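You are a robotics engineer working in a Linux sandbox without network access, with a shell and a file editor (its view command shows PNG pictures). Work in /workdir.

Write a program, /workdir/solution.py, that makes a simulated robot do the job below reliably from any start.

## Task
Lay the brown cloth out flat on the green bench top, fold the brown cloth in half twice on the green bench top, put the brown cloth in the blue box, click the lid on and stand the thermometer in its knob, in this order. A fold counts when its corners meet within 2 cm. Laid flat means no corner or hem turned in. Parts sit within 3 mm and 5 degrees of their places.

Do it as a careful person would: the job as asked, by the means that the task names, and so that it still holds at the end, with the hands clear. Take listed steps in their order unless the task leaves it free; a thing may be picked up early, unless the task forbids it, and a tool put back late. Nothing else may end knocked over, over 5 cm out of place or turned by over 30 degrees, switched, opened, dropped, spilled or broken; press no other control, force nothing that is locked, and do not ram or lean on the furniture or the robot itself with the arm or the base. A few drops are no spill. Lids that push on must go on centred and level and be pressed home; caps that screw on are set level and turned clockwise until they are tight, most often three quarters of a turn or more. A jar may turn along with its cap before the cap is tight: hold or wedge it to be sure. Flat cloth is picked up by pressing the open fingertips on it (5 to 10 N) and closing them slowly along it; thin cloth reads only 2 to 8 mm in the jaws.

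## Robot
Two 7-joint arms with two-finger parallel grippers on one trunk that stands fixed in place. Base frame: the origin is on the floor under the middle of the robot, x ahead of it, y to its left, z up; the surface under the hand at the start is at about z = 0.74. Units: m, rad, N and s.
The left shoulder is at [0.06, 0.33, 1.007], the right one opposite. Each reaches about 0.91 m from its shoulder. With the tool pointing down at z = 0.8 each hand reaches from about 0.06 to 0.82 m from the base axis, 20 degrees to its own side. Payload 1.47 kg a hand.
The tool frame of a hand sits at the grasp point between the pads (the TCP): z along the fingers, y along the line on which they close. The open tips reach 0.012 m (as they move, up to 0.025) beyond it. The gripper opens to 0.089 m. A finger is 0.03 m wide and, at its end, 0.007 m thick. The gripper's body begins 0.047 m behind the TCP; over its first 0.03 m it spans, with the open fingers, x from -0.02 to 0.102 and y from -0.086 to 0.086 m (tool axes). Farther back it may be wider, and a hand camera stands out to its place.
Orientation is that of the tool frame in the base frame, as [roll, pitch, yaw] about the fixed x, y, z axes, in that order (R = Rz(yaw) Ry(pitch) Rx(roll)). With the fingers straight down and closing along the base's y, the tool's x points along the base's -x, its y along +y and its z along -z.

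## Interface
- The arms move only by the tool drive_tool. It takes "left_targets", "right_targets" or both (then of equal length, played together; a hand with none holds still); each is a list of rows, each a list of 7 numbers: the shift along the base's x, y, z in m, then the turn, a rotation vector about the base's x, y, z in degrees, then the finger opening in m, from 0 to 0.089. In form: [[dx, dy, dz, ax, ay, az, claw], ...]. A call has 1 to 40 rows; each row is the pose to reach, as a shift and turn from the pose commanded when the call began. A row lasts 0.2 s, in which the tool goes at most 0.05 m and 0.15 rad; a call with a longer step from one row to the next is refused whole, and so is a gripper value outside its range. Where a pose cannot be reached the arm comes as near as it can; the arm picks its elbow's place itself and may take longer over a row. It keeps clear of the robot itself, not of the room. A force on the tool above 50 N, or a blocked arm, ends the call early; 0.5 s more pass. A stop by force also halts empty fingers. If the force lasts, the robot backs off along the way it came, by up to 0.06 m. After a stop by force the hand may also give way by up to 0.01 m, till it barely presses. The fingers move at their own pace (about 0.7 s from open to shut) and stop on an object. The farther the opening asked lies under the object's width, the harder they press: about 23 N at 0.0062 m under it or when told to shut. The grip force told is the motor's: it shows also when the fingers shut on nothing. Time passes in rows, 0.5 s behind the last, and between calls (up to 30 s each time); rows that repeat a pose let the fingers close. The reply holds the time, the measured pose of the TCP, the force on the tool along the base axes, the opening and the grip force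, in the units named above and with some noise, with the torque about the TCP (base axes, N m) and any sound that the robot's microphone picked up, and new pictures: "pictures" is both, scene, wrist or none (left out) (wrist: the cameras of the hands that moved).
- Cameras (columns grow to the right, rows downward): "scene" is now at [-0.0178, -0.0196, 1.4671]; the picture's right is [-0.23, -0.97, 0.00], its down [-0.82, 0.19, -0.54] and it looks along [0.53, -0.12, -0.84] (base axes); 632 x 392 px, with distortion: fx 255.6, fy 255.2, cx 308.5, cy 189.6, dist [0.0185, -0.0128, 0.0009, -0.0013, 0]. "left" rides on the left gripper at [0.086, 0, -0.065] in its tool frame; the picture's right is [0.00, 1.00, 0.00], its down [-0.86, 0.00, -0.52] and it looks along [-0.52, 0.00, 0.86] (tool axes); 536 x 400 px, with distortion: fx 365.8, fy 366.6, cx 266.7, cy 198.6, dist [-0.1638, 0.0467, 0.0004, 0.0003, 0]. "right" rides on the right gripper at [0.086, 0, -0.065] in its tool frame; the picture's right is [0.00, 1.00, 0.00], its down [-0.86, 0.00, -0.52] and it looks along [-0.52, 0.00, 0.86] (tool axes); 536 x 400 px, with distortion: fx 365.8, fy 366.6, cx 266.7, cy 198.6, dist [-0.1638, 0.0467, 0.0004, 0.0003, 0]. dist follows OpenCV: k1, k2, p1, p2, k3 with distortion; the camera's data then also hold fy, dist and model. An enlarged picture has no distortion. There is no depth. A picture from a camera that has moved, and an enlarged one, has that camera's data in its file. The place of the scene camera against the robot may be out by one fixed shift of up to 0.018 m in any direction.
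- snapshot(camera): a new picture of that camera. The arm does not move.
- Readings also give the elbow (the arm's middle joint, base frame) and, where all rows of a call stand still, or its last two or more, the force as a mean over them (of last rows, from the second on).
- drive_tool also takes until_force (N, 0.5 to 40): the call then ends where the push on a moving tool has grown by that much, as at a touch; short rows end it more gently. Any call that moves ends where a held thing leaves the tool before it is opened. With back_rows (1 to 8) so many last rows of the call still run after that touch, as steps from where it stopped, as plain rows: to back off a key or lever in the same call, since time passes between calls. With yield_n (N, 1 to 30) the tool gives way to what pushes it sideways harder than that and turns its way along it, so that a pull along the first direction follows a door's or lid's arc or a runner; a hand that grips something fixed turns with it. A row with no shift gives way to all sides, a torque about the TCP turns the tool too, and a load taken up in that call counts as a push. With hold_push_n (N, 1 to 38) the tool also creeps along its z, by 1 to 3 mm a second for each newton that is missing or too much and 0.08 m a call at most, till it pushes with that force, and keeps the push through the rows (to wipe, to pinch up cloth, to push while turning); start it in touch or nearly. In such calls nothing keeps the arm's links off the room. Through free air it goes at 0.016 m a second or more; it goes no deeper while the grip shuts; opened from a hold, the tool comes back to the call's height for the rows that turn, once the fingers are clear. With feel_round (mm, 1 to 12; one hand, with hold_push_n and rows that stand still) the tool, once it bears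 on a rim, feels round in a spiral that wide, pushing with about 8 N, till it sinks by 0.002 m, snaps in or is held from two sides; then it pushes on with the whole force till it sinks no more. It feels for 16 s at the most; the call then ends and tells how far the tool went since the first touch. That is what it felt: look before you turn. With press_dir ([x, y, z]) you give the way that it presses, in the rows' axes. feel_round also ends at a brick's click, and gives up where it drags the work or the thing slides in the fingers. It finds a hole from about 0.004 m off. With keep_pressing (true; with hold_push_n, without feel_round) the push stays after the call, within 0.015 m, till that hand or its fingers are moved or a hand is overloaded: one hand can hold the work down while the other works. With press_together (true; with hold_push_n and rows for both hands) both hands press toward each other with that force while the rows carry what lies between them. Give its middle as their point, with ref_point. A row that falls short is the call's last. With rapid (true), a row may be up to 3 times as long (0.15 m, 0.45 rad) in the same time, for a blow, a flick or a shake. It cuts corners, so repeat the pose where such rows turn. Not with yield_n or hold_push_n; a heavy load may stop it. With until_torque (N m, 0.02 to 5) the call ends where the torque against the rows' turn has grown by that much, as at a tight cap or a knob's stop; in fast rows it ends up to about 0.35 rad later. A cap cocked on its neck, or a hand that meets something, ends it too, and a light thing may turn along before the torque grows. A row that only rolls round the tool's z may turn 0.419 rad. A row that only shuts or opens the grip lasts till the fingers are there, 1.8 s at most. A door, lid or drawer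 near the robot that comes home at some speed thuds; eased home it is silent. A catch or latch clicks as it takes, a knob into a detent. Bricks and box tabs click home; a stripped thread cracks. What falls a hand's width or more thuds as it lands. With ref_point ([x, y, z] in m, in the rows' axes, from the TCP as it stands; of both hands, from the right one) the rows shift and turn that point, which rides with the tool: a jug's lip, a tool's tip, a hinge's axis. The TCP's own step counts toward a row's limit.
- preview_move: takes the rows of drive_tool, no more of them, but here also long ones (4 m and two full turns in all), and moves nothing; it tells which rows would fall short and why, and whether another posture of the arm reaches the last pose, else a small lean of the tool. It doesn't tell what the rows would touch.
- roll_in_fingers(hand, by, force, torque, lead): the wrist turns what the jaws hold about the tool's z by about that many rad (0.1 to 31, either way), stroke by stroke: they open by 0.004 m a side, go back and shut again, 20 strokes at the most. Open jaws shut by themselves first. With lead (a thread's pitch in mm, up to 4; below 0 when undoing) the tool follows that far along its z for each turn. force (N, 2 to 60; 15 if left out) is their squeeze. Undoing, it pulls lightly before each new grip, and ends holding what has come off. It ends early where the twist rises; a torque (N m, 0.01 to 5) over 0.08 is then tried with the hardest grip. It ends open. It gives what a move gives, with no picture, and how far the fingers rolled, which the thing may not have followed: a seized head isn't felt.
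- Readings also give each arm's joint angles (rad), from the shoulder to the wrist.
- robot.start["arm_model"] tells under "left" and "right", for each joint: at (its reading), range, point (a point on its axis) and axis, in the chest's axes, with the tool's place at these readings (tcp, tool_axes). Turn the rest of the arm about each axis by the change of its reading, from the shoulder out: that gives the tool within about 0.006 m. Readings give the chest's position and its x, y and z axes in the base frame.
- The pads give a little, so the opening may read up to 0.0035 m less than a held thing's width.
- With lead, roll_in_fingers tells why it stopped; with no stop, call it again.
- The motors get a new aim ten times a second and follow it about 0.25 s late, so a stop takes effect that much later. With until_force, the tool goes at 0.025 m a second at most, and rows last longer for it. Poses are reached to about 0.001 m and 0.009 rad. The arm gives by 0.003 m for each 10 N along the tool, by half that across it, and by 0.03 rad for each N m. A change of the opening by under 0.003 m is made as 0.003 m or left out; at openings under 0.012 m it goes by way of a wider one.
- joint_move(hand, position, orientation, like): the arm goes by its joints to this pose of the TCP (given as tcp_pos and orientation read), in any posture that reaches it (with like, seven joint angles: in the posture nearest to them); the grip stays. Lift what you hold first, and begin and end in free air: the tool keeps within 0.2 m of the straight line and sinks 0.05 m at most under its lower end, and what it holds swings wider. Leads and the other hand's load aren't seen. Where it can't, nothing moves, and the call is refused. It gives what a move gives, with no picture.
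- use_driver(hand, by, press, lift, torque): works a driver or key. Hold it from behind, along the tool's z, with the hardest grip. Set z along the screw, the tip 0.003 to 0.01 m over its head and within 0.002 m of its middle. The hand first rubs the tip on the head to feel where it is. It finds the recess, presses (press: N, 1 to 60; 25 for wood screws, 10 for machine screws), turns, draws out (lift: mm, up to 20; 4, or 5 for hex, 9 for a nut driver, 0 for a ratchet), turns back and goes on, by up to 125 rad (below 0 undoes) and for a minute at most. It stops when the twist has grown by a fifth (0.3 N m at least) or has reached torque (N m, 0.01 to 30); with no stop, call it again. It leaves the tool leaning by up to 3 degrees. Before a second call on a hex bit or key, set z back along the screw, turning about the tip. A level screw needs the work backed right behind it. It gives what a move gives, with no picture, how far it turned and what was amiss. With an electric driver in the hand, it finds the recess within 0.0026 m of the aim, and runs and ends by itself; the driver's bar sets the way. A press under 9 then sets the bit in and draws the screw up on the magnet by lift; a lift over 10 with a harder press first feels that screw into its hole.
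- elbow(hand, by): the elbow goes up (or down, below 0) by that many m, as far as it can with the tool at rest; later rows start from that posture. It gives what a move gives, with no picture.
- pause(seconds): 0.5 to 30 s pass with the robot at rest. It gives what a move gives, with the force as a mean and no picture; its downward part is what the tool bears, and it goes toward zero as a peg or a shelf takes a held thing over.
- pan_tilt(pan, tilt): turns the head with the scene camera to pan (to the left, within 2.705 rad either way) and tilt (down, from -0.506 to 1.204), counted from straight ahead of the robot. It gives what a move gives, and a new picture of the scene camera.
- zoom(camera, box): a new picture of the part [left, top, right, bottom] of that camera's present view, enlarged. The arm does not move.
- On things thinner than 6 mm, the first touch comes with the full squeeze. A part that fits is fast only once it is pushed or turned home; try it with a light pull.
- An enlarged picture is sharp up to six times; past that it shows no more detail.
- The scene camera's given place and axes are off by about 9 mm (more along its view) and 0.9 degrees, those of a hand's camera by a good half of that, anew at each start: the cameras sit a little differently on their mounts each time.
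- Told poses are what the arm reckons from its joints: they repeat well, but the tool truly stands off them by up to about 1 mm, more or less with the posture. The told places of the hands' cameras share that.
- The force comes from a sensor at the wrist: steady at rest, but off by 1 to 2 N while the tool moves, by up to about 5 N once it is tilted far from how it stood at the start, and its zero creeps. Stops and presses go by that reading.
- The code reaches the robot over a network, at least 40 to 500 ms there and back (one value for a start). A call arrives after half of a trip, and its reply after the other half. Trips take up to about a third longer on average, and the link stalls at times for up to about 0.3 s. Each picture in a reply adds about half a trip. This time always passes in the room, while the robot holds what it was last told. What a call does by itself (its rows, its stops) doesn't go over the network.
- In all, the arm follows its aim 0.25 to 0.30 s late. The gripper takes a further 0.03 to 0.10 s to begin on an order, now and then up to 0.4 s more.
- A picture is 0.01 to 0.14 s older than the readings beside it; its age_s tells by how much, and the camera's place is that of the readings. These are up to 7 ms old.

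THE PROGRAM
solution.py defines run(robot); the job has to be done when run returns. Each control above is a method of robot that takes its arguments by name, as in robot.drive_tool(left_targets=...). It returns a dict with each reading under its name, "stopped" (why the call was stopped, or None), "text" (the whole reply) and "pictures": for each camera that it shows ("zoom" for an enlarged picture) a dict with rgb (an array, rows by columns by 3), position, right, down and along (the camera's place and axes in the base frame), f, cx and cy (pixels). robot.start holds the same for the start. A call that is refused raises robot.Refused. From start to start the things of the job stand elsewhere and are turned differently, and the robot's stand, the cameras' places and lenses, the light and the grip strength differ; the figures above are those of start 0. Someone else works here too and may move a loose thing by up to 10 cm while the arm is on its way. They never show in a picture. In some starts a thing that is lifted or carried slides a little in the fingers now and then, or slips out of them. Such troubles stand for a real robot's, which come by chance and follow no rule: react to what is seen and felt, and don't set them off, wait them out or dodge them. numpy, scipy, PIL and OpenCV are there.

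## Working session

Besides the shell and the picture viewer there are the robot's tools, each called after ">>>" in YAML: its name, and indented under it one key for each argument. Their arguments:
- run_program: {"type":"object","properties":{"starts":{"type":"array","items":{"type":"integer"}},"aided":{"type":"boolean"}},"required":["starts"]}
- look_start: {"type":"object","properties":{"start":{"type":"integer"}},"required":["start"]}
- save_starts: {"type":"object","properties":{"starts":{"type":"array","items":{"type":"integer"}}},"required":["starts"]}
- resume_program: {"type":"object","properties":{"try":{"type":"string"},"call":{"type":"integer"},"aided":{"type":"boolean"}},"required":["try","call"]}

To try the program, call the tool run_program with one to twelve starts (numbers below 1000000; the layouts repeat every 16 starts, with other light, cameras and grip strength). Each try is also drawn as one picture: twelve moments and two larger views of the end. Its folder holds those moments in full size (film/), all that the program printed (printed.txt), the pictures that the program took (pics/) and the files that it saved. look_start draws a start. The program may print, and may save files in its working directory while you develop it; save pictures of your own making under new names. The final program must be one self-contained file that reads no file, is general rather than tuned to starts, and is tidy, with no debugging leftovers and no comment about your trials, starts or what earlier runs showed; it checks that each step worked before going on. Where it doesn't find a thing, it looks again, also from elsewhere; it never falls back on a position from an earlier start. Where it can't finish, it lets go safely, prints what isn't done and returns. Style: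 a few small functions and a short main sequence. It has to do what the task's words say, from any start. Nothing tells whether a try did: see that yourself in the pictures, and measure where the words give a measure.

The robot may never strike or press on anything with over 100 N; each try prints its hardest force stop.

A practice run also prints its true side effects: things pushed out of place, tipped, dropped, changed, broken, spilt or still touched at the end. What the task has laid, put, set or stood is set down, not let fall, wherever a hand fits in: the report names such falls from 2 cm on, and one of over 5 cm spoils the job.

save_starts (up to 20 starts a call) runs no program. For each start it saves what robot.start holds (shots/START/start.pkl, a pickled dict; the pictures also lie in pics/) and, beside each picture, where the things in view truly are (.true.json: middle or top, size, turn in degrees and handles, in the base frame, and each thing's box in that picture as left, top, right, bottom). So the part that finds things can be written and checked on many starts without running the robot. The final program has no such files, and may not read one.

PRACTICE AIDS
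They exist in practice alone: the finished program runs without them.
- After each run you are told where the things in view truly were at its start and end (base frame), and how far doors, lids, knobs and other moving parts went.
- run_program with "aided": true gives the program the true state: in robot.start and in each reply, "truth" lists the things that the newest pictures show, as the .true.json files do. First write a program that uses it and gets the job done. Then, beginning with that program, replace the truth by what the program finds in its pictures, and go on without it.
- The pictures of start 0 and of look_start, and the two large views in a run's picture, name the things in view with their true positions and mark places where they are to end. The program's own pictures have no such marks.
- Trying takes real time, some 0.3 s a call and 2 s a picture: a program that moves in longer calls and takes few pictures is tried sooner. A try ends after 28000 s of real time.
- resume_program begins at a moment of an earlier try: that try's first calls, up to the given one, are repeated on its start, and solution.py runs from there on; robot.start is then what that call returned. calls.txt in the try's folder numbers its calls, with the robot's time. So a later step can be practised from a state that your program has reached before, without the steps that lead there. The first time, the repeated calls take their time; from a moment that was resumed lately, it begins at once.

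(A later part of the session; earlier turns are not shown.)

```bash
cd /workdir && ls dev && cat mk.sh && cat dev/core.py dev/dbg.py
```

```text
cloth.py
cloth_old.py
core.py
data16.pkl
dbg.py
e1.py
e10.py
e11.py
e12.py
e2.py
e3.py
e4.py
e5.py
e6.py
e7.py
e8.py
e9.py
kin.py
lib0.py
lid.py
off.py
outline.py
survey.py
t_cal.py
t_cal2.py
t_tips.py
thermo.py
vision.py
#!/bin/bash
# mk.sh main [run-with-state]
cd /workdir; cat dev/core.py dev/dbg.py dev/vision.py dev/outline.py dev/survey.py dev/cloth.py $(ls dev/lid.py dev/thermo.py 2>/dev/null) dev/$1.py > solution.py
if [ -n "$2" ]; then python3 - "$2" <<'P'
import sys
st=[l[6:].strip() for l in open(f'/workdir/runs/{sys.argv[1]}/log.txt') if l.startswith('STATE')][-1]
s=open('/workdir/solution.py').read().replace('__S__',st); open('/workdir/solution.py','w').write(s)
P
fi
python3 -c "import solution"; date
import itertools
import cv2
import numpy as np
from types import SimpleNamespace
from scipy.ndimage import gaussian_filter1d, maximum_filter1d
from scipy.optimize import least_squares
from scipy.spatial.transform import Rotation as Rot

BENCH = 0.74
SIDE = {"left": 1, "right": -1}          # the sign of y on each hand's own side
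SHOULDER = {hand: np.array([0.06, 0.33 * sign]) for hand, sign in SIDE.items()}
OPEN = 0.089
UP = np.array([0, 0, 1.0])
HOME_JOINTS = [0.6, -0.75, -0.6, 2.15, -0.4, 1.6, -1.5]
DOWN = Rot.from_euler("xyz", [np.pi, 0, np.pi])


class Failed(Exception):
    """A step could not be done."""


def unit(v):
    return np.asarray(v, float) / np.linalg.norm(v)


def heading(v):
    return np.degrees(np.arctan2(v[1], v[0]))


def direction(angle):
    return np.array([np.cos(np.radians(angle)), np.sin(np.radians(angle))])


def across(v):
    return np.array([-v[1], v[0]])


def wrapped(angle, period=360):
    return (angle + period / 2) % period - period / 2


def at(xy, z):
    return np.array([xy[0], xy[1], z], float)


# ------------------------------------------------------------------ motion

class Pose:
    """A hand's place, yaw (0: camera toward the robot), lean of the fingers (degrees along x, y) and opening."""

    def __init__(self, pos, yaw, lean=(0, 0), grip=OPEN):
        self.pos, self.yaw, self.lean, self.grip = np.array(pos, float), yaw, np.array(lean, float), grip

    def but(self, **changes):
        return Pose(**{**vars(self), **changes})

    def moved(self, shift, **changes):
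        return self.but(pos=self.pos + shift, **changes)

    def toward(self, other, part):
        return Pose(**{k: v + part * (vars(other)[k] - v) for k, v in vars(self).items()})

    @property
    def rot(self):
        swing = Rot.from_rotvec([self.lean[1], -self.lean[0], 0], degrees=True)
        return swing * Rot.from_euler("z", self.yaw, degrees=True) * DOWN

    def point(self, local):
        """Where a point given in the tool's axes is."""
        return self.pos + self.rot.apply(local)

    def placing(self, local, goal):
        """This pose shifted so that a point given in the tool's axes is at the goal."""
        return self.moved(goal - self.point(local))


def leaning(point, yaw, lean, grip, depth):
    """The pose with this point so far beyond the TCP, the fingers leaning by so much toward the camera's side."""
    return Pose(point, yaw, lean * direction(yaw + 180), grip).placing([0, 0, depth], point)


def wrist_yaw(hand, yaw):
    """The same yaw, within the range through which this wrist turns freely."""
    middle = 150 * SIDE[hand]
    return wrapped(yaw - middle) + middle


def pose_of(hand, pos, rot, grip=OPEN):
    z = rot.apply([0, 0, 1])
    lean = z[:2] / max(np.linalg.norm(z[:2]), 1e-9) * np.degrees(np.arctan2(np.linalg.norm(z[:2]), -z[2]))
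    twist = Pose(pos, 0, lean).rot.inv() * rot
    return Pose(pos, wrist_yaw(hand, -np.degrees(twist.as_rotvec()[2])), lean, grip)


class Rig:
    """Moves the hands through absolute poses, takes pictures and keeps the newest readings."""

    def __init__(self, robot):
        self.robot, self.last, self.sounds = robot, robot.start, []
        self.grip = {hand: OPEN for hand in SIDE}
        self.mounts = {camera: np.zeros(6) for camera in ("left", "right", "scene")}

    def call(self, name, **args):
        self.last = {**self.last, **getattr(self.robot, name)(**args)}
        self.sounds += [line for line in self.last["text"].splitlines() if line.startswith("heard")]
        dbg_call(self, name, args)  #DBG
        return self.last

    def pose(self, hand):
        rot = Rot.from_euler("xyz", self.last[hand + "_orientation"])
        return pose_of(hand, self.last[hand + "_tcp_pos"], rot, self.grip[hand])

    def force(self, hand):
        return np.array(self.last[hand + "_contact_force"], float)

    def width(self, hand):
        return self.last[hand + "_grip_width"]

    def move(self, paths, step=0.04, turn=0.14, rest=0, **options):
        """Plays equally long lists of poses, one list for each hand; returns why it stopped, if it did."""
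        paths = {h: [self.pose(h)] + (p if isinstance(p, list) else [p]) for h, p in paths.items()}
        origin = {h: p[0] for h, p in paths.items()}
        rows = []
        for k in range(1, len(next(iter(paths.values())))):
            legs = {h: (p[k - 1], p[k]) for h, p in paths.items()}
            count = int(max(1 + max(np.linalg.norm(b.pos - a.pos) / step,
                                    np.radians(abs(b.yaw - a.yaw) + np.linalg.norm(b.lean - a.lean)) / turn)
                            for a, b in legs.values()))
            rows += [{h: a.toward(b, (i + 1) / count) for h, (a, b) in legs.items()} for i in range(count)]
        rows += rows[-1:] * rest
        for first in range(0, len(rows), 40):
            part = rows[first:first + 40]
            targets = {h + "_targets": [self.row(origin[h], r[h]) for r in part] for h in paths}
            origin = part[-1]
            self.grip.update({h: p.grip for h, p in origin.items()})
            if self.call("drive_tool", **targets, **options)["stopped"]:
                break
        return self.last["stopped"]

    @staticmethod
    def row(origin, pose):
        turn = (pose.rot * origin.rot.inv()).as_rotvec(degrees=True)
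        return [float(v) for v in (*(pose.pos - origin.pos), *turn, np.clip(pose.grip, 0, OPEN))]

    def home(self, hand):
        return Pose([0.35, 0.44 * SIDE[hand], 1.1], 90 * SIDE[hand])

    def reset_posture(self, hand):
        goal = self.home(hand)
        self.call("joint_move", hand=hand, position=goal.pos.tolist(),
                  orientation=goal.rot.as_euler("xyz").tolist(), like=HOME_JOINTS)

    def look(self, camera):
        return View(self.call("snapshot", camera=camera)["pictures"][camera], camera, self.mounts[camera])

    def zoom(self, view, points):
        """An enlarged picture of the part of a present view that shows these points."""
        pixels, size = view.pixels(points), view.rgb.shape[1::-1]
        low, high = np.clip(pixels.min(0), 0, np.subtract(size, 40)), np.clip(pixels.max(0), 40, size)
        picture = self.call("zoom", camera=view.camera, box=[int(v) for v in (*low, *high)])["pictures"]["zoom"]
        return View(picture, view.camera, self.mounts[view.camera])

    def go(self, paths, **options):
        """A move that has to arrive."""
        if self.move(paths, **options):
            raise Failed("a move was cut short: " + self.last["stopped"])
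        for hand, path in paths.items():
            if np.linalg.norm(self.pose(hand).pos - (path[-1] if isinstance(path, list) else path).pos) > 0.018:
                raise Failed("the %s hand fell short of its aim" % hand)

    def park(self, *hands):
        """Raises the hands and takes them out of the scene camera's view, in their home posture."""
        now = {h: self.pose(h) for h in hands or SIDE}
        self.move({h: [p.but(pos=at(p.pos, max(p.pos[2], 0.93))), self.home(h)] for h, p in now.items()}, step=0.048)
        for hand in now:
            if np.abs(np.subtract(self.last[hand + "_joint angles"], HOME_JOINTS)).max() > 0.6:
                self.reset_posture(hand)


# ---- debug
import time as _time, pickle as _pickle
_T0=_time.time(); TRUTH={}; _N=[0]
np.set_printoptions(precision=4,suppress=True,linewidth=200)
def dbg(*a):
    with open('log.txt','a') as f: print(*a,file=f)
def dbg_truth(r):
    for t in r.get('truth',[]) or []:
        if 'centre' in t or t['name'] not in TRUTH: TRUTH[t['name']]=t
def dbg_call(s,name,args):
    r=s.last; dbg_truth(r)
    import sys
    f=sys._getframe(2); names=[]
    while f and len(names)<3 and f.f_code.co_name!='run':
        if f.f_code.co_name not in('move','call'): names.append(f.f_code.co_name)
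        f=f.f_back
    o=f"[{s.robot._n}] {'<'.join(names)} {name if name!='drive_tool' else ''} t={r['time_s']:.1f}"
    for h in('left','right'):
        if h+'_targets' in args or args.get('hand')==h:
            p=s.pose(h)
            o+=f" | {h[0]} {r[h+'_tcp_pos']} y{p.yaw:.0f} l{np.round(p.lean).astype(int).tolist()} F{r[h+'_contact_force']} w{r[h+'_grip_width']}"+(f" q{np.round(r[h+'_joint angles'],1).tolist()}" if 'park' in names or 'reach' in (r['stopped'] or '') else '')
    extra=[l.replace("the force on the tool changed by as much as was asked; the commanded pose now lies on the row's line, as far along as the tool got","FORCE").replace("out of reach, approached as far as the arm can","SHORT").replace("; it has an f, cx and cy of its own","")[:260] for l in r['text'].split('\n') if not l.startswith(('left_','right_','time_s','chest','head pan','left joints','right joints'))]
    dbg(o,*extra)
def dbg_save(name,obj):
    _N[0]+=1
    obj=[dict(rgb=o.rgb,told=o.told,lens=o.lens,dist=o.dist,pos=o.pos,axes=o.axes,camera=o.camera) if type(o).__name__=='View' else o for o in obj]
    with open(f'{_N[0]:03d}_{name}.pkl','wb') as f: _pickle.dump(obj,f)
def dbg_cloth(tag=''):
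    c=TRUTH.get('brown cloth')
    if c: dbg('   TRUE cloth',tag,c['own_corners'],c['lies_open'],c['top_z'])

def dbg_state(rig,world):
    dbg('STATE',repr({'world':{k:np.asarray(v).tolist() for k,v in vars(world).items()},'mounts':{k:v.tolist() for k,v in rig.mounts.items()}}))
def dbg_resume(robot,S):
    rig=Rig(robot); dbg_truth(robot.start); rig.mounts={k:np.array(v) for k,v in S['mounts'].items()}
    for h in SIDE:
        rig.grip[h]=0.0 if robot.start[h+'_gripper_force']>5 else min(OPEN,robot.start[h+'_grip_width'])
    return rig,SimpleNamespace(**{k:np.array(v) for k,v in S['world'].items()})

def dbg_true(name):
    t=TRUTH.get({'box':'blue box','lid':'white lid','stand':'thermometer stand'}.get(name,name))
    return (t.get('centre'),t.get('yaw'),t.get('tilt')) if t else ''
```

```bash
cd /workdir && cat dev/vision.py dev/outline.py dev/survey.py
```

```text
# ------------------------------------------------------------------ pictures

class View:
    """A picture with its camera; `mount` (shift, then turn, in camera axes) corrects the camera's told place."""

    def __init__(self, picture, camera, mount=np.zeros(6)):
        self.camera, self.rgb = camera, np.asarray(picture["rgb"])
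        self.told = np.array(picture["position"], float), Rot.from_matrix(
            np.column_stack([picture[k] for k in ("right", "down", "along")])).as_matrix()
        f = picture["f"]
        self.lens = np.array([[f, 0, picture["cx"]], [0, picture.get("fy", f), picture["cy"]], [0, 0, 1.0]])
        self.dist = np.array(picture.get("dist", np.zeros(5)), float)
        self.correct(mount)
        smooth = cv2.GaussianBlur(self.rgb.astype(np.float32), (0, 0), 0.9) + 4
        red, blue = np.log(smooth[..., 0] / smooth[..., 1]), np.log(smooth[..., 2] / smooth[..., 1])
        greenish = (red < -0.1) & (blue < 0.02) & (red + blue < -0.25) & (smooth[..., 1] > 40)
        bench = np.median(smooth[greenish], axis=0) if greenish.mean() > 0.01 else np.array([105, 137, 118.0])
        self.red, self.blue = red - np.log(bench[0] / bench[1]), blue - np.log(bench[2] / bench[1])
        self.bright = smooth[..., 1] / bench[1]

    def correct(self, mount):
        pos, axes = self.told
        self.pos, self.axes = pos + axes @ mount[:3], axes @ Rot.from_rotvec(mount[3:]).as_matrix()

    def mask(self, colour):
        red, blue, bright = self.red, self.blue, self.bright
        return {"green": (abs(red) < 0.12) & (abs(blue) < 0.16) & (bright > 0.3),
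                "blue": (blue > 0.3) & (blue - red > 0.3),
                "brown": (red > 0.22) & (red - blue > 0.3) & (bright > 0.1),
                "dark": (red > 0.1) & (blue > 0.05) & (abs(red - blue) < 0.25) & (bright < 0.85),
                "white": (red > 0.12) & (abs(red - blue - 0.1) < 0.22) & (bright > 1.0)}[colour]

    def flat(self, pixels):
        """Pixels as points of the undistorted picture plane at distance 1."""
        pixels = np.asarray(pixels, float).reshape(-1, 1, 2)
        return cv2.undistortPointsIter(pixels, self.lens, self.dist, None, None, (3, 20, 1e-8)).reshape(-1, 2)

    def project(self, points):
        local = (np.atleast_2d(points) - self.pos) @ self.axes
        return local[:, :2] / local[:, 2:]

    def pixels(self, points):
        rays = np.column_stack([self.project(points), np.ones(len(np.atleast_2d(points)))])
        return cv2.projectPoints(rays, np.zeros(3), np.zeros(3), self.lens, self.dist)[0].reshape(-1, 2)

    def on_plane(self, pixels, z):
        """Where the rays through these pixels meet the level plane at height z, as x and y."""
        flat = self.flat(pixels)
        rays = np.column_stack([flat, np.ones(len(flat))]) @ self.axes.T
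        return (self.pos + rays * ((z - self.pos[2]) / np.minimum(rays[:, 2:], -1e-3)))[:, :2]

    def region(self, points):
        """The mask of the pixels that the hull of these points covers."""
        mask = np.zeros(self.rgb.shape[:2], np.uint8)
        cv2.fillConvexPoly(mask, cv2.convexHull(np.clip(self.pixels(points), -5e3, 5e3).astype(np.int32)), 1)
        return mask > 0


def grown(mask, by):
    kernel = cv2.getStructuringElement(cv2.MORPH_ELLIPSE, (2 * abs(by) + 1,) * 2)
    return (cv2.dilate if by > 0 else cv2.erode)(mask.astype(np.uint8), kernel) > 0


def blobs(mask, least=20):
    """The outer contours of a mask, the largest first."""
    found = cv2.findContours(mask.astype(np.uint8), cv2.RETR_EXTERNAL, cv2.CHAIN_APPROX_NONE)[0]
    return [c[:, 0] for c in sorted(found, key=cv2.contourArea, reverse=True) if cv2.contourArea(c) >= least]


def sharpen(view, contour, weights):
    """Moves contour points along their normals to where the weighted colour falls off outward."""
    tangent = (np.roll(contour, -4, 0) - np.roll(contour, 4, 0)).astype(float)
    outward = tangent[:, ::-1] * [1, -1] / np.maximum(np.linalg.norm(tangent, axis=1, keepdims=True), 1e-6)
    outward *= np.sign(cv2.contourArea(contour, oriented=True))
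    steps = np.arange(-3, 3.6, 0.5)
    where = (contour[:, None] + outward[:, None] * steps[:, None]).astype(np.float32)
    channel = cv2.GaussianBlur(view.rgb.astype(np.float32) @ np.float32(weights), (0, 0), 0.7)
    fall = np.maximum(-np.diff(cv2.remap(channel, where[..., 0], where[..., 1], cv2.INTER_LINEAR)), 0) ** 3 + 1e-6
    return contour + outward * (fall @ (steps[1:] - 0.25) / fall.sum(1))[:, None]


def largest(mask, least, name):
    """The contour of the mask's largest blob, small gaps closed."""
    found = blobs(grown(grown(mask, 2), -2), least)
    if not found:
        raise Failed("the %s is not where it was looked for" % name)
    return found[0]


def edge_points(view, contour, weights, beside=None):
    """The contour's sub-pixel points in the picture plane, where it lies next to the colour `beside`."""
    rows, columns = view.rgb.shape[:2]
    keep = (contour.min(1) > 4) & (contour[:, 0] < columns - 5) & (contour[:, 1] < rows - 5)
    if beside:
        keep &= grown(grown(view.mask(beside), -2), 7)[contour[:, 1], contour[:, 0]]
    if keep.sum() < 30:
        raise Failed("too little of an outline shows")
    return view.flat(sharpen(view, contour, weights)[keep][::3])


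def slab(place, size, *heights):
    """The corners of a rectangle or square at place (x, y, yaw in degrees), at each of these heights."""
    half = np.array([direction(place[2]), direction(place[2] + 90)]) * np.reshape(size, (-1, 1)) / 2
    return np.array([at(place[:2] + np.dot(signs, half), z) for z in heights
                     for signs in ((1, 1), (-1, 1), (-1, -1), (1, -1))])


def rings(centre, profile, frame=Rot.identity()):
    """Points round a turned shape, given as (height along the frame's z, radius) pairs."""
    circle = direction(np.arange(0, 360, 10)).T
    return centre + frame.apply(np.vstack([np.column_stack([r * circle, np.full(36, z)]) for z, r in profile]))


def outside(view, points, solid):
    """How far, in pixels, picture-plane points lie outside the silhouette of a convex solid."""
    shown = view.project(solid)
    hull = shown[cv2.convexHull(shown.astype(np.float32), returnPoints=False)[:, 0]]
    normals = (np.roll(hull, -1, 0) - hull)[:, ::-1] * [1, -1]
    normals /= np.maximum(np.linalg.norm(normals, axis=1, keepdims=True), 1e-12)
    return (points @ normals.T - (hull * normals).sum(1)).max(1) * view.lens[0, 0]



def robust_fit(residuals, start, scale, noise=0.5):
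    """The values that bring most residuals near zero, and the mean misfit that is left."""
    for loss, width in (("soft_l1", 5.0), ("cauchy", noise)):
        start = least_squares(residuals, start, loss=loss, f_scale=width, x_scale=scale, max_nfev=40).x
    return start, np.minimum(np.abs(residuals(start)), 4).mean()


def fit_shape(shape, sightings, guess, turns=(0,), noise=0.5):
    """The x, y and yaw for which the silhouette of shape(place) fits these (view, edge points), and the misfit."""
    residuals = lambda place: np.concatenate([outside(view, points, shape(place)) for view, points in sightings])
    fits = [robust_fit(residuals, np.r_[guess[:2], turn], [0.01, 0.01, 5], noise) for turn in turns]
    return min(fits, key=lambda fit: fit[1])


def gap(a, b):
    """The distance between two convex outlines, seen from above; below zero where they overlap."""
    ways = direction(np.arange(0, 360, 5))
    return ((np.atleast_2d(a)[:, :2] @ ways).min(0) - (np.atleast_2d(b)[:, :2] @ ways).max(0)).max()

# ------------------------------------------------------------------ the cloth's outline

SPACING = 0.002


def cloth_outline(view):
    """The cloth's outline on the bench, counter-clockwise, a point every SPACING; None if it isn't in view."""
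    found = blobs(grown(grown(view.mask("brown"), 2), -2), 300)
    if not found:
        return None
    line = view.on_plane(sharpen(view, found[0], (1, -1, 0)), BENCH + 0.002)
    line = gaussian_filter1d(line, 1.5, axis=0, mode="wrap")
    if cv2.contourArea(np.float32(line), oriented=True) < 0:
        line = line[::-1]
    line = np.vstack([line, line[:1]])
    run = np.r_[0, np.cumsum(np.linalg.norm(np.diff(line, axis=0), axis=1))]
    return np.column_stack([np.interp(np.arange(0, run[-1], SPACING), run, c) for c in line.T])


def bend(line, span):
    """The left turn, in degrees, between the chords to `span` points behind and ahead."""
    behind, ahead = line - np.roll(line, span, 0), np.roll(line, -span, 0) - line
    return wrapped(heading(ahead.T) - heading(behind.T))


def roughness(view, line):
    """For each outline point, how strongly the shading changes just inside it: about 0 on flat cloth, 1 on folds."""
    shade = np.log(cv2.GaussianBlur(view.rgb[..., 0].astype(np.float32), (0, 0), 1.5) + 4)
    scale = view.lens[0, 0] / np.linalg.norm(view.pos - at(line.mean(0), BENCH)) / 1000
    creases = np.hypot(*np.gradient(shade)) * scale * grown(view.mask("brown"), -4)
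    chord = np.roll(line, -5, 0) - np.roll(line, 5, 0)
    inward = across(chord.T).T / np.maximum(np.linalg.norm(chord, axis=1, keepdims=True), 1e-6)
    samples = []
    for depth in np.arange(0.004, 0.026, 0.002):
        where = view.pixels(np.column_stack([line + depth * inward, np.full(len(line), BENCH)])).astype(np.float32)
        samples.append(cv2.remap(creases.astype(np.float32), where[None, :, 0], where[None, :, 1], cv2.INTER_LINEAR)[0])
    return np.minimum(gaussian_filter1d(np.max(samples, axis=0), 3, mode="wrap") / 0.08, 1)


def tips(line, rough):
    """The outline's outward tips, each with its two edges' directions and how unlike a free corner it looks."""
    turning = bend(line, 8)
    found = []
    for i in np.flatnonzero((turning > 30) & (turning == maximum_filter1d(turning, 17, mode="wrap"))):
        point = lambda k: line[(i + k) % len(line)]
        ahead, behind = unit(point(14) - point(3)), unit(point(-14) - point(-3))
        angle = np.degrees(np.arccos(ahead @ behind))
        crooked = sum(np.degrees(np.arccos(np.clip(unit(point(24 * s) - point(13 * s)) @ e, -1, 1)))
                      for s, e in ((1, ahead), (-1, behind)))
        doubt = abs(angle - 90) / 45 + min(crooked, 60) / 120 + 1.5 * rough[np.arange(i - 15, i + 16) % len(line)].mean()
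        found.append(SimpleNamespace(index=i, pos=point(0), ahead=ahead, behind=behind, doubt=doubt))
    return found


def quadrangle(line):
    """The four-sided figure that the outline's straight stretches make, counter-clockwise."""
    rough = cv2.boxPoints(cv2.minAreaRect(np.float32(line))).astype(float)
    rough = rough[np.argsort(heading((rough - rough.mean(0)).T))]
    sides = []
    for a, b in zip(rough, np.roll(rough, -1, 0)):
        along, inward = (line - a) @ (b - a) / np.sum((b - a) ** 2), (line - a) @ across(unit(b - a))
        near = line[(abs(along - 0.5) < 0.42) & (inward < 0.04)]
        if len(near) < 10:
            return rough
        fit = cv2.fitLine(np.float32(near * 1000), cv2.DIST_HUBER, 1.5, 0.01, 0.01)[:, 0]
        sides.append(np.r_[across(fit[:2]), across(fit[:2]) @ fit[2:] / 1000])
    pairs = np.stack([np.roll(sides, 1, 0), sides], 1)
    return np.linalg.solve(pairs[..., :2], pairs[..., 2:])[..., 0]


def shape_of(view, line):
    """The cloth as it lies: its outline, the fitted corners, and how well it fills that figure."""
    corners = quadrangle(line)
    sides = np.linalg.norm(np.roll(corners, -1, 0) - corners, axis=1)
    off = np.array([cv2.pointPolygonTest(np.float32(corners), (float(x), float(y)), True) for x, y in line])
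    blunt = np.array([np.linalg.norm(line - c, axis=1).min() for c in corners])
    return SimpleNamespace(rough=roughness(view, line), line=line, corners=corners, sides=sides, middle=corners.mean(0), blunt=blunt,
                           ragged=np.abs(off).max(), area=cv2.contourArea(np.float32(line)))

# ------------------------------------------------------------------ finding the things

BOX_RIM, BOX_FILL = 0.102, 0.058
LID_PLUG, LID_PLATE, LID_HEIGHT = 0.008, 0.012, 0.04
SOLIDS = {"box": (0.222, 0, BOX_RIM), "lid": (0.23, LID_PLUG, LID_PLATE), "stand": ((0.09, 0.07), 0, 0.008)}
COLOURS = {"box": ("blue", (0, -1, 1)), "lid": ("white", (1, 0, 0)), "stand": ("dark", (0, -1, 0))}


def solid(name, place, margin=0.0, foot=BENCH):
    size, low, high = SOLIDS[name]
    return slab(place, np.add(size, 2 * margin), foot + low, foot + high)


def edges_of(view, name, place, margin):
    colour, weights = COLOURS[name]
    contour = largest(view.mask(colour) & view.region(solid(name, place, margin)), 100, name)
    return edge_points(view, contour, weights, "green")


def fit_place(name, sightings, guess):
    place, misfit = fit_shape(lambda p: solid(name, p), sightings, guess, (0, 45, 90, 135) if name == "stand" else (0, 45))
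    dbg("   FIT", name, place, "%.2f" % misfit, dbg_true(name))  #DBG
    if misfit > 3.0:
        raise Failed("the %s does not look as it should" % name)
    return place


def bench_outline(view):
    outline = view.on_plane(largest(grown(view.mask("green"), -1), 2000, "bench"), BENCH)
    return cv2.boxPoints(cv2.minAreaRect(np.float32(outline))).astype(float)


def bench_mask(view, world, near=None, within=0.0):
    """The pixels that show the bench top short of its edges, if asked only near a point."""
    step, (rows, columns) = 4, view.rgb.shape[:2]
    grid = np.mgrid[:rows:step, :columns:step]
    points = view.on_plane(grid[::-1].reshape(2, -1).T + step / 2, BENCH)
    keep = inset(world, points) > 0.012
    if near is not None:
        keep &= np.linalg.norm(points - near[:2], axis=1) < within
    return np.kron(keep.reshape(grid.shape[1:]), np.ones((step, step), bool))[:rows, :columns]


def inset(world, points):
    """How far these points lie inside the bench's edges."""
    offsets = np.atleast_2d(points)[:, :2] - world.bench.mean(0)
    sides = world.bench[1] - world.bench[0], world.bench[2] - world.bench[1]
    return np.min([np.linalg.norm(side) / 2 - np.abs(offsets @ unit(side)) for side in sides], axis=0)


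def spot(view, world, name):
    """The rough middle of the box (large and blue), the lid (a small blue thing on white) or the stand (dark)."""
    mask = view.mask("dark" if name == "stand" else "blue") & bench_mask(view, world)
    if name == "stand":
        mask = grown(mask & ~view.region(solid("box", world.box, 0.02)), -2)
    for contour in blobs(grown(mask, 1), 15):
        z = BENCH + {"box": 0.06, "lid": 0.026, "stand": 0.008}[name]
        middle, radius = cv2.minEnclosingCircle(np.float32(view.on_plane(contour, z)))
        white = view.mask("white")[view.region(slab(np.r_[middle, 0], 0.15, BENCH))].mean()
        if {"box": radius > 0.1, "lid": radius < 0.05 and white > 0.45, "stand": 0.03 < radius < 0.085}[name]:
            return np.r_[middle, 0]
    raise Failed("the %s is not in view" % name)


def search(rig, find):
    """Gives find(scene picture); where that fails, takes the hands out of the way and turns the head to look again."""
    for pan, tilt in ((None, None), (0.0, 0.95), (0.45, 0.95), (-0.45, 0.95), (0.0, 0.7)):
        if pan is not None:
            rig.park()
            rig.call("pan_tilt", pan=pan, tilt=tilt)
        try:
            return find(rig.look("scene"))
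        except Failed as trouble:
            missing = trouble
    raise missing


def locate(rig, world, name):
    """Finds the box, the lid or the stand in an enlarged scene picture, notes its place and gives the sighting."""
    def find(scene):
        guess = spot(scene, world, name)
        view = rig.zoom(scene, solid(name, guess, 0.07))
        sighting = view, edges_of(view, name, guess, 0.08 if name != "stand" else 0.03)
        setattr(world, name, fit_place(name, [sighting], guess))
        return sighting

    return search(rig, find)


def stretch_of(hand, point):
    return np.linalg.norm(point[:2] - SHOULDER[hand])


def reach_lean(hand, point):
    """How far the fingers must point away from the shoulder to reach a point."""
    upright = 0.69 - 2.0 * max(point[2] - 0.9, 0) ** 2
    return unit(point[:2] - SHOULDER[hand]) * np.clip((stretch_of(hand, point) - upright) / 0.0038, 0, 45)


def eye_pose(hand, target, distance, yaw):
    """The pose whose camera sees the target from that distance, above the fingers in the picture."""
    pose = Pose([0, 0, 0], yaw, 0.7 * reach_lean(hand, at(target, target[2] + distance + 0.02)))
    return pose.placing([0.086 - distance * np.sin(0.4), 0, distance * np.cos(0.4) - 0.065], target)


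def calibrate(rig, world, sightings):
    """Fits the three cameras' mounts together with the places of box and lid."""
    cameras, names = list(rig.mounts), ["box", "lid"]
    spread = np.concatenate([[0.012] * 6 if c == "scene" else [0.004] * 3 + [0.006] * 3 for c in cameras])

    def misfits(x):
        for name, view, points in sightings:
            view.correct(x[:18].reshape(3, 6)[cameras.index(view.camera)])
            yield outside(view, points, solid(name, x[18:].reshape(2, 3)[names.index(name)]))

    x, _ = robust_fit(lambda x: np.concatenate([*misfits(x), x[:18] / spread]),
                      np.r_[np.zeros(18), world.box, world.lid], np.r_[spread, [0.005, 0.005, 1] * 2])
    dbg("calibrated", [np.median(np.abs(m)).round(2) for m in misfits(x)], x[18:])  #DBG
    if max(np.median(np.abs(m)) for m in misfits(x)) > 1.0:
        raise Failed("the pictures of box and lid do not agree")
    rig.mounts = dict(zip(cameras, x[:18].reshape(3, 6)))
    world.box, world.lid = x[18:].reshape(2, 3)


def survey(rig, world):
    """Finds bench, box, lid and stand, and calibrates the cameras on box and lid."""
    for hand in SIDE:
        rig.reset_posture(hand)
    world.bench = search(rig, bench_outline)
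    watched = {"left": "lid", "right": "box"}
    sightings = [(name, *locate(rig, world, name)) for name in watched.values()]
    for yaw in (180, 90, 0):
        rig.move({hand: eye_pose(hand, at(getattr(world, name), BENCH + SOLIDS[name][2]), 0.34, yaw * SIDE[hand])
                  for hand, name in watched.items()}, rest=2, pictures="wrist")
        for hand, name in watched.items():
            view = View(rig.last["pictures"][hand], hand)
            sightings.append((name, view, edges_of(view, name, getattr(world, name), 0.05)))
    calibrate(rig, world, sightings)
    rig.park()
    world.bench = search(rig, bench_outline)
    locate(rig, world, "stand")
```

```bash
cd /workdir && cat dev/cloth.py
```

```text
# ------------------------------------------------------------------ handling the cloth

CLOTH = 0.32
TIP = 0.025            # how far nearly shut fingertips reach beyond the TCP
HEAP = 0.55 * CLOTH ** 2    # under this area the cloth is a heap


def see_cloth(rig, world):
    """The cloth's shape in an enlarged scene picture."""
    scene = rig.look("scene")
    found = blobs(scene.mask("brown") & grown(scene.region([at(p, BENCH) for p in world.bench]), 8), 100)
    if not found:
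        raise Failed("the cloth is not in view")
    points = scene.on_plane(found[0], BENCH)
    view = rig.zoom(scene, [at(p, BENCH) for d in range(0, 360, 90) for p in points + 0.025 * direction(d)])
    cloth = shape_of(view, cloth_outline(view))
    dbg_cloth(); dbg_save("cloth", (view, cloth.line, TRUTH.get("brown cloth")))  #DBG
    dbg("   SEEN sides", cloth.sides, "blunt", cloth.blunt, "ragged %.4f area %.3f" % (cloth.ragged, cloth.area / CLOTH ** 2))  #DBG
    return cloth


def footprint(pose):
    """The hand and its camera, seen from above, as points round their outline."""
    half = 0.048 + pose.grip / 2
    shape = [(-0.04, -0.03), (-0.02, -half), (0.02, -half), (0.112, -0.025), (0.112, 0.025), (0.02, half),
             (-0.02, half), (-0.04, 0.03)]
    return pose.rot.apply([(x, y, -0.07) for x, y in shape])[:, :2] + pose.pos[:2]


def nip(point, closing, jaw=0.036, turn=0.0, slide=(0, 0)):
    """A pinch: where, along which line, how wide, how the hand is to turn later, and how it slides as it shuts."""
    return SimpleNamespace(point=point, closing=closing, jaw=jaw, turn=turn, slide=np.array(slide, float),
                           aside=np.zeros(3), pose=None)


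def scoop(edge, inward, bite, turn=0.0):
    """A pinch that takes all layers: one finger holds them down, the other pushes their edge toward it."""
    jaw = bite + 0.012
    return nip(edge + (bite - jaw / 2) * inward, inward, jaw, turn, jaw / 2 * inward)


def aim(world, nips):
    """Gives each pinch its pose, turned off its line no more than clearance needs; returns a cost."""
    box = solid("box", world.box)
    options = []
    for hand, n in nips.items():
        options.append([])
        for off, flip in itertools.product((0, 15, -15, 30, -30, 45, -45, 90), (90, -90)):
            pose = Pose(at(n.point, BENCH + TIP), wrist_yaw(hand, heading(n.closing) + flip + off), grip=n.jaw)
            twist = max(abs(yaw - 150 * SIDE[hand]) for yaw in (pose.yaw, pose.yaw + n.turn))
            cost = abs(off) / 45 + abs(pose.yaw + n.turn - 90 * SIDE[hand]) / 400 + max(0, twist - 160) / 5
            room = min(gap(footprint(p), box) for p in (pose, pose.moved(n.aside)))
            options[-1].append((cost + 200 * max(0, 0.012 - room), pose, footprint(pose.moved(n.aside))))

    def total(choice):
        near = gap(choice[0][2], choice[1][2]) if len(choice) > 1 else 1
        return sum(c[0] for c in choice) + 200 * max(0, 0.012 - near)

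    best = min(itertools.product(*options), key=total)
    for n, (_, pose, _) in zip(nips.values(), best):
        n.pose = pose
    return total(best)


def press(rig, strokes, force):
    """Keeps the fingertips pressed down while each hand goes through its (x shift, y shift, opening) rows."""
    rig.call("drive_tool", hold_push_n=force, press_dir=[0, 0, -1],
             pictures="wrist" if P.get("pics") else "none",  #DBG
             **{h + "_targets": [[float(x), float(y), 0, 0, 0, 0, float(g)] for x, y, g in rows]
                for h, rows in strokes.items()})
    rig.grip.update({h: rows[-1][2] for h, rows in strokes.items()})


def holds_cloth(rig, hand):
    return rig.width(hand) > 0.0013


def above(hand, pose):
    """The pose from which the hand comes down to this one."""
    pos = at(pose.pos, 0.92)
    return pose.but(pos=pos, lean=max(pose.lean, reach_lean(hand, pos), key=np.linalg.norm))


def hover(rig, nips):
    rig.go({h: [above(h, n.pose), n.pose.moved([0, 0, 0.04])] for h, n in nips.items()})


def pinch(rig, nips, lift=0.02):
    """Presses the open fingertips on the cloth, closes them along it and lifts; tries again where nothing stays."""
    for force, wider in ((8, 0), (10, 0.008), (10, 0.016)):
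        rig.go({h: [n.pose.moved([0, 0, dz], grip=n.jaw + wider) for dz in (0.025, 0.005)] for h, n in nips.items()},
               step=0.012)
        press(rig, {h: [(0, 0, n.jaw + wider)] * 7 for h, n in nips.items()}, force)
        count = 14 if any(n.slide.any() for n in nips.values()) else 7
        press(rig, {h: [(*(k * n.slide), (1 - k) * (n.jaw + wider)) for k in np.r_[1:count + 1, count] / count]
                    for h, n in nips.items()}, force)
        rig.move({h: rig.pose(h).moved([0, 0, lift]) for h in nips}, step=0.012, rest=1,
                 pictures="wrist" if P.get("pics") else "none",  #DBG
                 )
        nips = {h: n for h, n in nips.items() if not holds_cloth(rig, h)}
        if not nips:
            return
    raise Failed("the fingers do not catch the cloth")


class Hang:
    """The cloth hanging from the hands that have pinched it; it is moved by the middle between their fingertips."""

    def __init__(self, rig, nips, turn=0.0):
        self.rig, self.nips, self.turn = rig, nips, turn
        self.yaws = {h: rig.pose(h).yaw for h in nips}
        self.middle = np.mean(self.tips(), axis=0)
        self.sides = {h: heading(tip - self.middle) for h, tip in zip(nips, self.tips())}
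        self.half = max(np.linalg.norm(self.tips()[0] - self.middle) - 0.002, 0)

    def tips(self):
        return [self.rig.pose(h).point([0, 0, TIP])[:2] for h in self.nips]

    def poses(self, xy, z, part=1.0, trail=(0, 0)):
        """The hands' poses with this part of the turn made, the fingers leaning by at least `trail`."""
        poses = {}
        for hand, n in self.nips.items():
            tip = at(xy + self.half * direction(self.sides[hand] + part * self.turn), z)
            lean = reach_lean(hand, tip + [0, 0, TIP])
            if np.any(trail):
                lean = lean + trail * max(0, 1 - lean @ trail / (trail @ trail))
            poses[hand] = Pose(tip, self.yaws[hand] + part * n.turn, lean, 0.0).placing([0, 0, TIP], tip)
        return poses

    def through(self, *steps, **options):
        """Moves through these steps; tells whether every hand still holds the cloth."""
        poses = [self.poses(*step) for step in steps]
        self.rig.go({h: [p[h] for p in poses] for h in self.nips}, **options,
                    pictures="both" if P.get("pics") else "none",  #DBG
                    )
        return all(holds_cloth(self.rig, h) for h in self.nips)

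    def lift(self, goal, z):
        return self.through((self.middle, z - 0.04, 0), *[(self.middle + k * (goal - self.middle), z, k)
                                                          for k in (0.25, 0.5, 0.75, 1)], step=0.025, rest=2)

    def tauten(self, xy, z, most):
        self.half += most + 0.002
        self.rig.move(self.poses(xy, z), step=0.005, until_force=2.5)
        self.half = np.linalg.norm(np.subtract(*self.tips())) / 2 - 0.002
        dbg("half", self.half)  #DBG

    def lay(self, start, end, length, floor=BENCH, lean=0):
        """Lets the lower edge touch at `start`, drags it a little and lays the rest down toward `end`."""
        way, drag = unit(end - start), np.linalg.norm(end - start) - length
        return self.through((start + way * 0.01, floor + length - 0.015),
                            (start + way * max(drag - 0.02, 0.02), floor + length - 0.025),
                            (end - way * 0.03, floor + 0.022, 1, -lean * way), (end, floor + 0.008, 1, -lean * way), step=0.02)


def hang_and_lay(rig, nips, turn, end, way, length, drag=0.04, lean=0, widest=0.008):
    """Lifts the pinched cloth till it hangs, turns it, and lays it along `way` with the held edge ending at `end`."""
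    hang, top = Hang(rig, nips, turn), BENCH + length + 0.02
    while drag > 0.03 and any(stretch_of(h, p.pos) > 0.755 for h, p in hang.poses(end - way * (length + drag), top).items()):
        drag -= 0.01
    start = end - way * (length + drag)
    if hang.lift(start, top):
        hang.tauten(start, top, widest)
    else: dbg("LOST")  #DBG
    hang.lay(start, end, length, lean=lean)


def smooth_out(rig, strokes):
    """Opens the fingers while they press lightly and draw along {hand: (shift, opening)}, then lifts them."""
    press(rig, {h: [(0, 0, 0)] * 3 + [(*(k * shift), min(1, 0.3 + k) * jaw) for k in np.arange(1, 9) / 8]
                for h, (shift, jaw) in strokes.items()}, 3)
    rig.go({h: rig.pose(h).moved([0, 0, 0.06]) for h in strokes}, step=0.02)


def slip_off(rig, shifts):
    """Opens the fingers a little and draws them off the standing crease, so that it falls their way."""
    poses = {h: rig.pose(h).but(grip=0.018) for h in shifts}
    rig.go(poses, rest=2,
           pictures="wrist" if P.get("pics") else "none",  #DBG
           )
    rig.go({h: [p.moved(at(shifts[h], 0.004)), p.moved(at(shifts[h], 0.06))] for h, p in poses.items()}, step=0.012)


# ------------------------------------------------------------------ spreading and folding

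def end_nip(cloth, tip, sense):
    """The pinch across the hem that leaves the tip in this sense; it keeps off a free corner, which would crease."""
    point = lambda k: cloth.line[(tip.index + sense * k) % len(cloth.line)]
    k = ((16, 20) if cloth.area < HEAP else (P["clean"], P["doubt"]))[int(tip.doubt > 1.0)]
    hem = unit(point(k + 10) - point(k - 10))
    return nip(point(k) + 0.014 * sense * across(hem), hem, 0.04, slide=0.02 * hem)


def hem_cost(cloth, a, b):
    """How unlike the two ends of one hem these tips look."""
    line = cloth.line
    between = np.arange(a.index, a.index + (b.index - a.index) % len(line)) % len(line)
    length, chord = len(between) * SPACING, np.linalg.norm(a.pos - b.pos)
    doubt = min(a.doubt, 1.8) + min(b.doubt, 1.8)
    if length > 0.45:
        return np.inf
    if cloth.area > HEAP:
        return doubt + 30 * max(abs(chord - CLOTH) - 0.008, 0) + 5 * (length - chord)
    hull = cv2.convexHull(np.float32(line))
    notch = max(cv2.pointPolygonTest(hull, (float(x), float(y)), True) for x, y in line[between])
    return doubt + abs(length - 0.29) * 8 + 60 * notch + 6 * cloth.rough[between].mean()


def hem_plans(world, cloth, avoid):
    """Ways to take the cloth by both ends of one hem, as (cost, pinches, turn, way), the likeliest first."""
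    plans = []
    for a, b in itertools.permutations(tips(cloth.line, cloth.rough), 2):
        cost = hem_cost(cloth, a, b) + sum(0.3 for t in (a, b) for p in avoid if np.linalg.norm(t.pos - p) < 0.06)
        ends = end_nip(cloth, a, 1), end_nip(cloth, b, -1)
        span = ends[0].point - ends[1].point
        if cost == np.inf or np.linalg.norm(span) < 0.08:
            continue
        for hands, way in ((("left", "right"), -1), (("right", "left"), 1)):
            nips = {h: SimpleNamespace(**vars(n)) for h, n in zip(hands, ends)}
            turn = wrapped(90 - heading(nips["left"].point - nips["right"].point))
            for h, n in nips.items():
                n.turn = turn + wrapped(-90 * SIDE[h] - heading(n.closing) - turn)
            if np.linalg.norm(span) < 0.175:
                first = int(b.doubt < a.doubt)
                nips[hands[first]].aside = at((0.2 * unit(span) - span) * (1 - 2 * first), 0.02)
            reach = max(stretch_of(h, n.point) for h, n in nips.items())
            if abs(turn) < 115 and reach < 0.72:
                plans.append((cost + reach + abs(turn) / 300, nips, turn, np.array([way, 0.0])))
    plans = [(cost + aim(world, nips), nips, *rest) for cost, nips, *rest in sorted(plans, key=lambda p: p[0])[:6]]
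    return sorted(plans, key=lambda p: p[0])


def lies_flat(cloth):
    return (cloth.sides.min() > CLOTH - 0.012 and np.ptp(cloth.sides) < 0.012 and cloth.blunt.max() < 0.007
            and cloth.ragged < 0.007)


def spread_once(rig, world, cloth, avoid):
    """Hangs the cloth from a hem and lays it out; gives the places where the hands let go."""
    plans = hem_plans(world, cloth, avoid)
    dbg("plans", [(round(c, 2), n["left"].point, n["right"].point, int(t), w[0]) for c, n, t, w in plans[:3]])  #DBG
    if not plans:
        raise Failed("no hem of the cloth can be reached")
    _, nips, turn, way = plans[0]
    for group in [{h: n} for h, n in nips.items() if n.aside.any()] + [{h: n for h, n in nips.items() if not n.aside.any()}]:
        hover(rig, group)
        pinch(rig, group)
        for hand, n in group.items():
            if n.aside.any():
                rig.go({hand: rig.pose(hand).moved(n.aside)}, step=0.02)
    half = np.linalg.norm((rig.pose("left").pos - rig.pose("right").pos)[:2]) / 2
    hang_and_lay(rig, nips, turn, world.cloth_place + way * 0.135, way, 0.3, P["drag"], widest=max(0.148 - half, 0.003))
    smooth_out(rig, {h: (0.01 * way + [0, 0.018 * SIDE[h]], n.jaw) for h, n in nips.items()})
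    return [rig.pose(h).pos[:2] for h in SIDE]


def side_middles(cloth, toward):
    """The middles of the cloth's side that faces this way, and of the opposite one."""
    middles = (cloth.corners + np.roll(cloth.corners, -1, 0)) / 2
    first = np.argmax((middles - cloth.middle) @ toward / np.linalg.norm(middles - cloth.middle, axis=1))
    return middles[first], middles[first - 2]


def first_fold(rig, world, cloth):
    """Lifts the cloth by its middle line, so that the halves hang together, and lays them down."""
    left, right = side_middles(cloth, [0, 1])
    bar, way = unit(left - right), direction(120)
    turn = wrapped(30 - heading(bar))
    nips = {"left": nip(left - 0.016 * bar, across(bar), 0.036, turn),
            "right": nip(right + 0.016 * bar, across(bar), 0.036, turn)}
    aim(world, nips)
    hover(rig, nips)
    pinch(rig, nips)
    hang_and_lay(rig, nips, turn, world.cloth_place + way * 0.055, way, 0.15, lean=25)
    slip_off(rig, {h: 0.035 * way for h in SIDE})


def second_fold(rig, world, cloth):
    """The same across the first fold; one corner of the right fingertips takes the lower layer where it shows."""
    crease, hems = side_middles(cloth, direction(120))
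    bar, way = unit(crease - hems), np.array([-1.0, 0])
    turn = wrapped(90 - heading(bar))
    nips = {"left": nip(crease - 0.013 * bar, across(bar), 0.04, turn), "right": nip(hems, across(bar), 0.04, turn)}
    nips["left"].pose = Pose(at(nips["left"].point, BENCH + TIP), wrist_yaw("left", heading(bar) + 180), grip=0.04)
    nips["right"].pose = Pose([0, 0, 0], wrist_yaw("right", heading(bar)), P["tilt"] * bar, 0.04).placing(
        [0.015, 0, TIP], at(hems + P["inset"] * bar, BENCH))
    hover(rig, nips)
    if P.get("pics"): rig.look("right")  #DBG
    pinch(rig, nips)
    hang_and_lay(rig, nips, turn, world.cloth_place + way * 0.05, way, 0.15, lean=25, widest=0.004)
    slip_off(rig, {h: 0.035 * way for h in SIDE})


def box_cloth(rig, world, cloth):
    """Takes the folded cloth by its second crease and lays it in the box."""
    crease, hems = side_middles(cloth, [-1, 0])
    inward, way = unit(hems - crease), direction(wrapped(world.box[2], 90) - 90)
    crease = crease + P["along"] * across(inward)
    nips = {"right": scoop(crease, inward, P["bite4"], wrapped(heading(-way) - heading(inward)))}
    aim(world, nips)
    n = nips["right"]
    n.pose = n.pose.but(lean=P["tilt4"] * inward).placing([0, 0, TIP], at(n.point, BENCH + n.jaw / 2 * np.radians(P["tilt4"])))
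    hover(rig, nips)
    pinch(rig, nips)
    hang, middle, floor = Hang(rig, nips), world.box[:2] + P["along"] * across(-way), BENCH + BOX_FILL
    length = 0.165 - P["bite4"] / 2
    hang.lift(middle - way * 0.03, BENCH + BOX_RIM + length + 0.04)
    hang.through((middle - way * 0.03, floor + length + 0.02), (middle - way * 0.09, floor + length + 0.015), step=0.02)
    hang.lay(middle - way * 0.09, middle + way * (length - 0.078), length, floor + 0.004)
    slip_off(rig, {"right": 0.008 * way})
```

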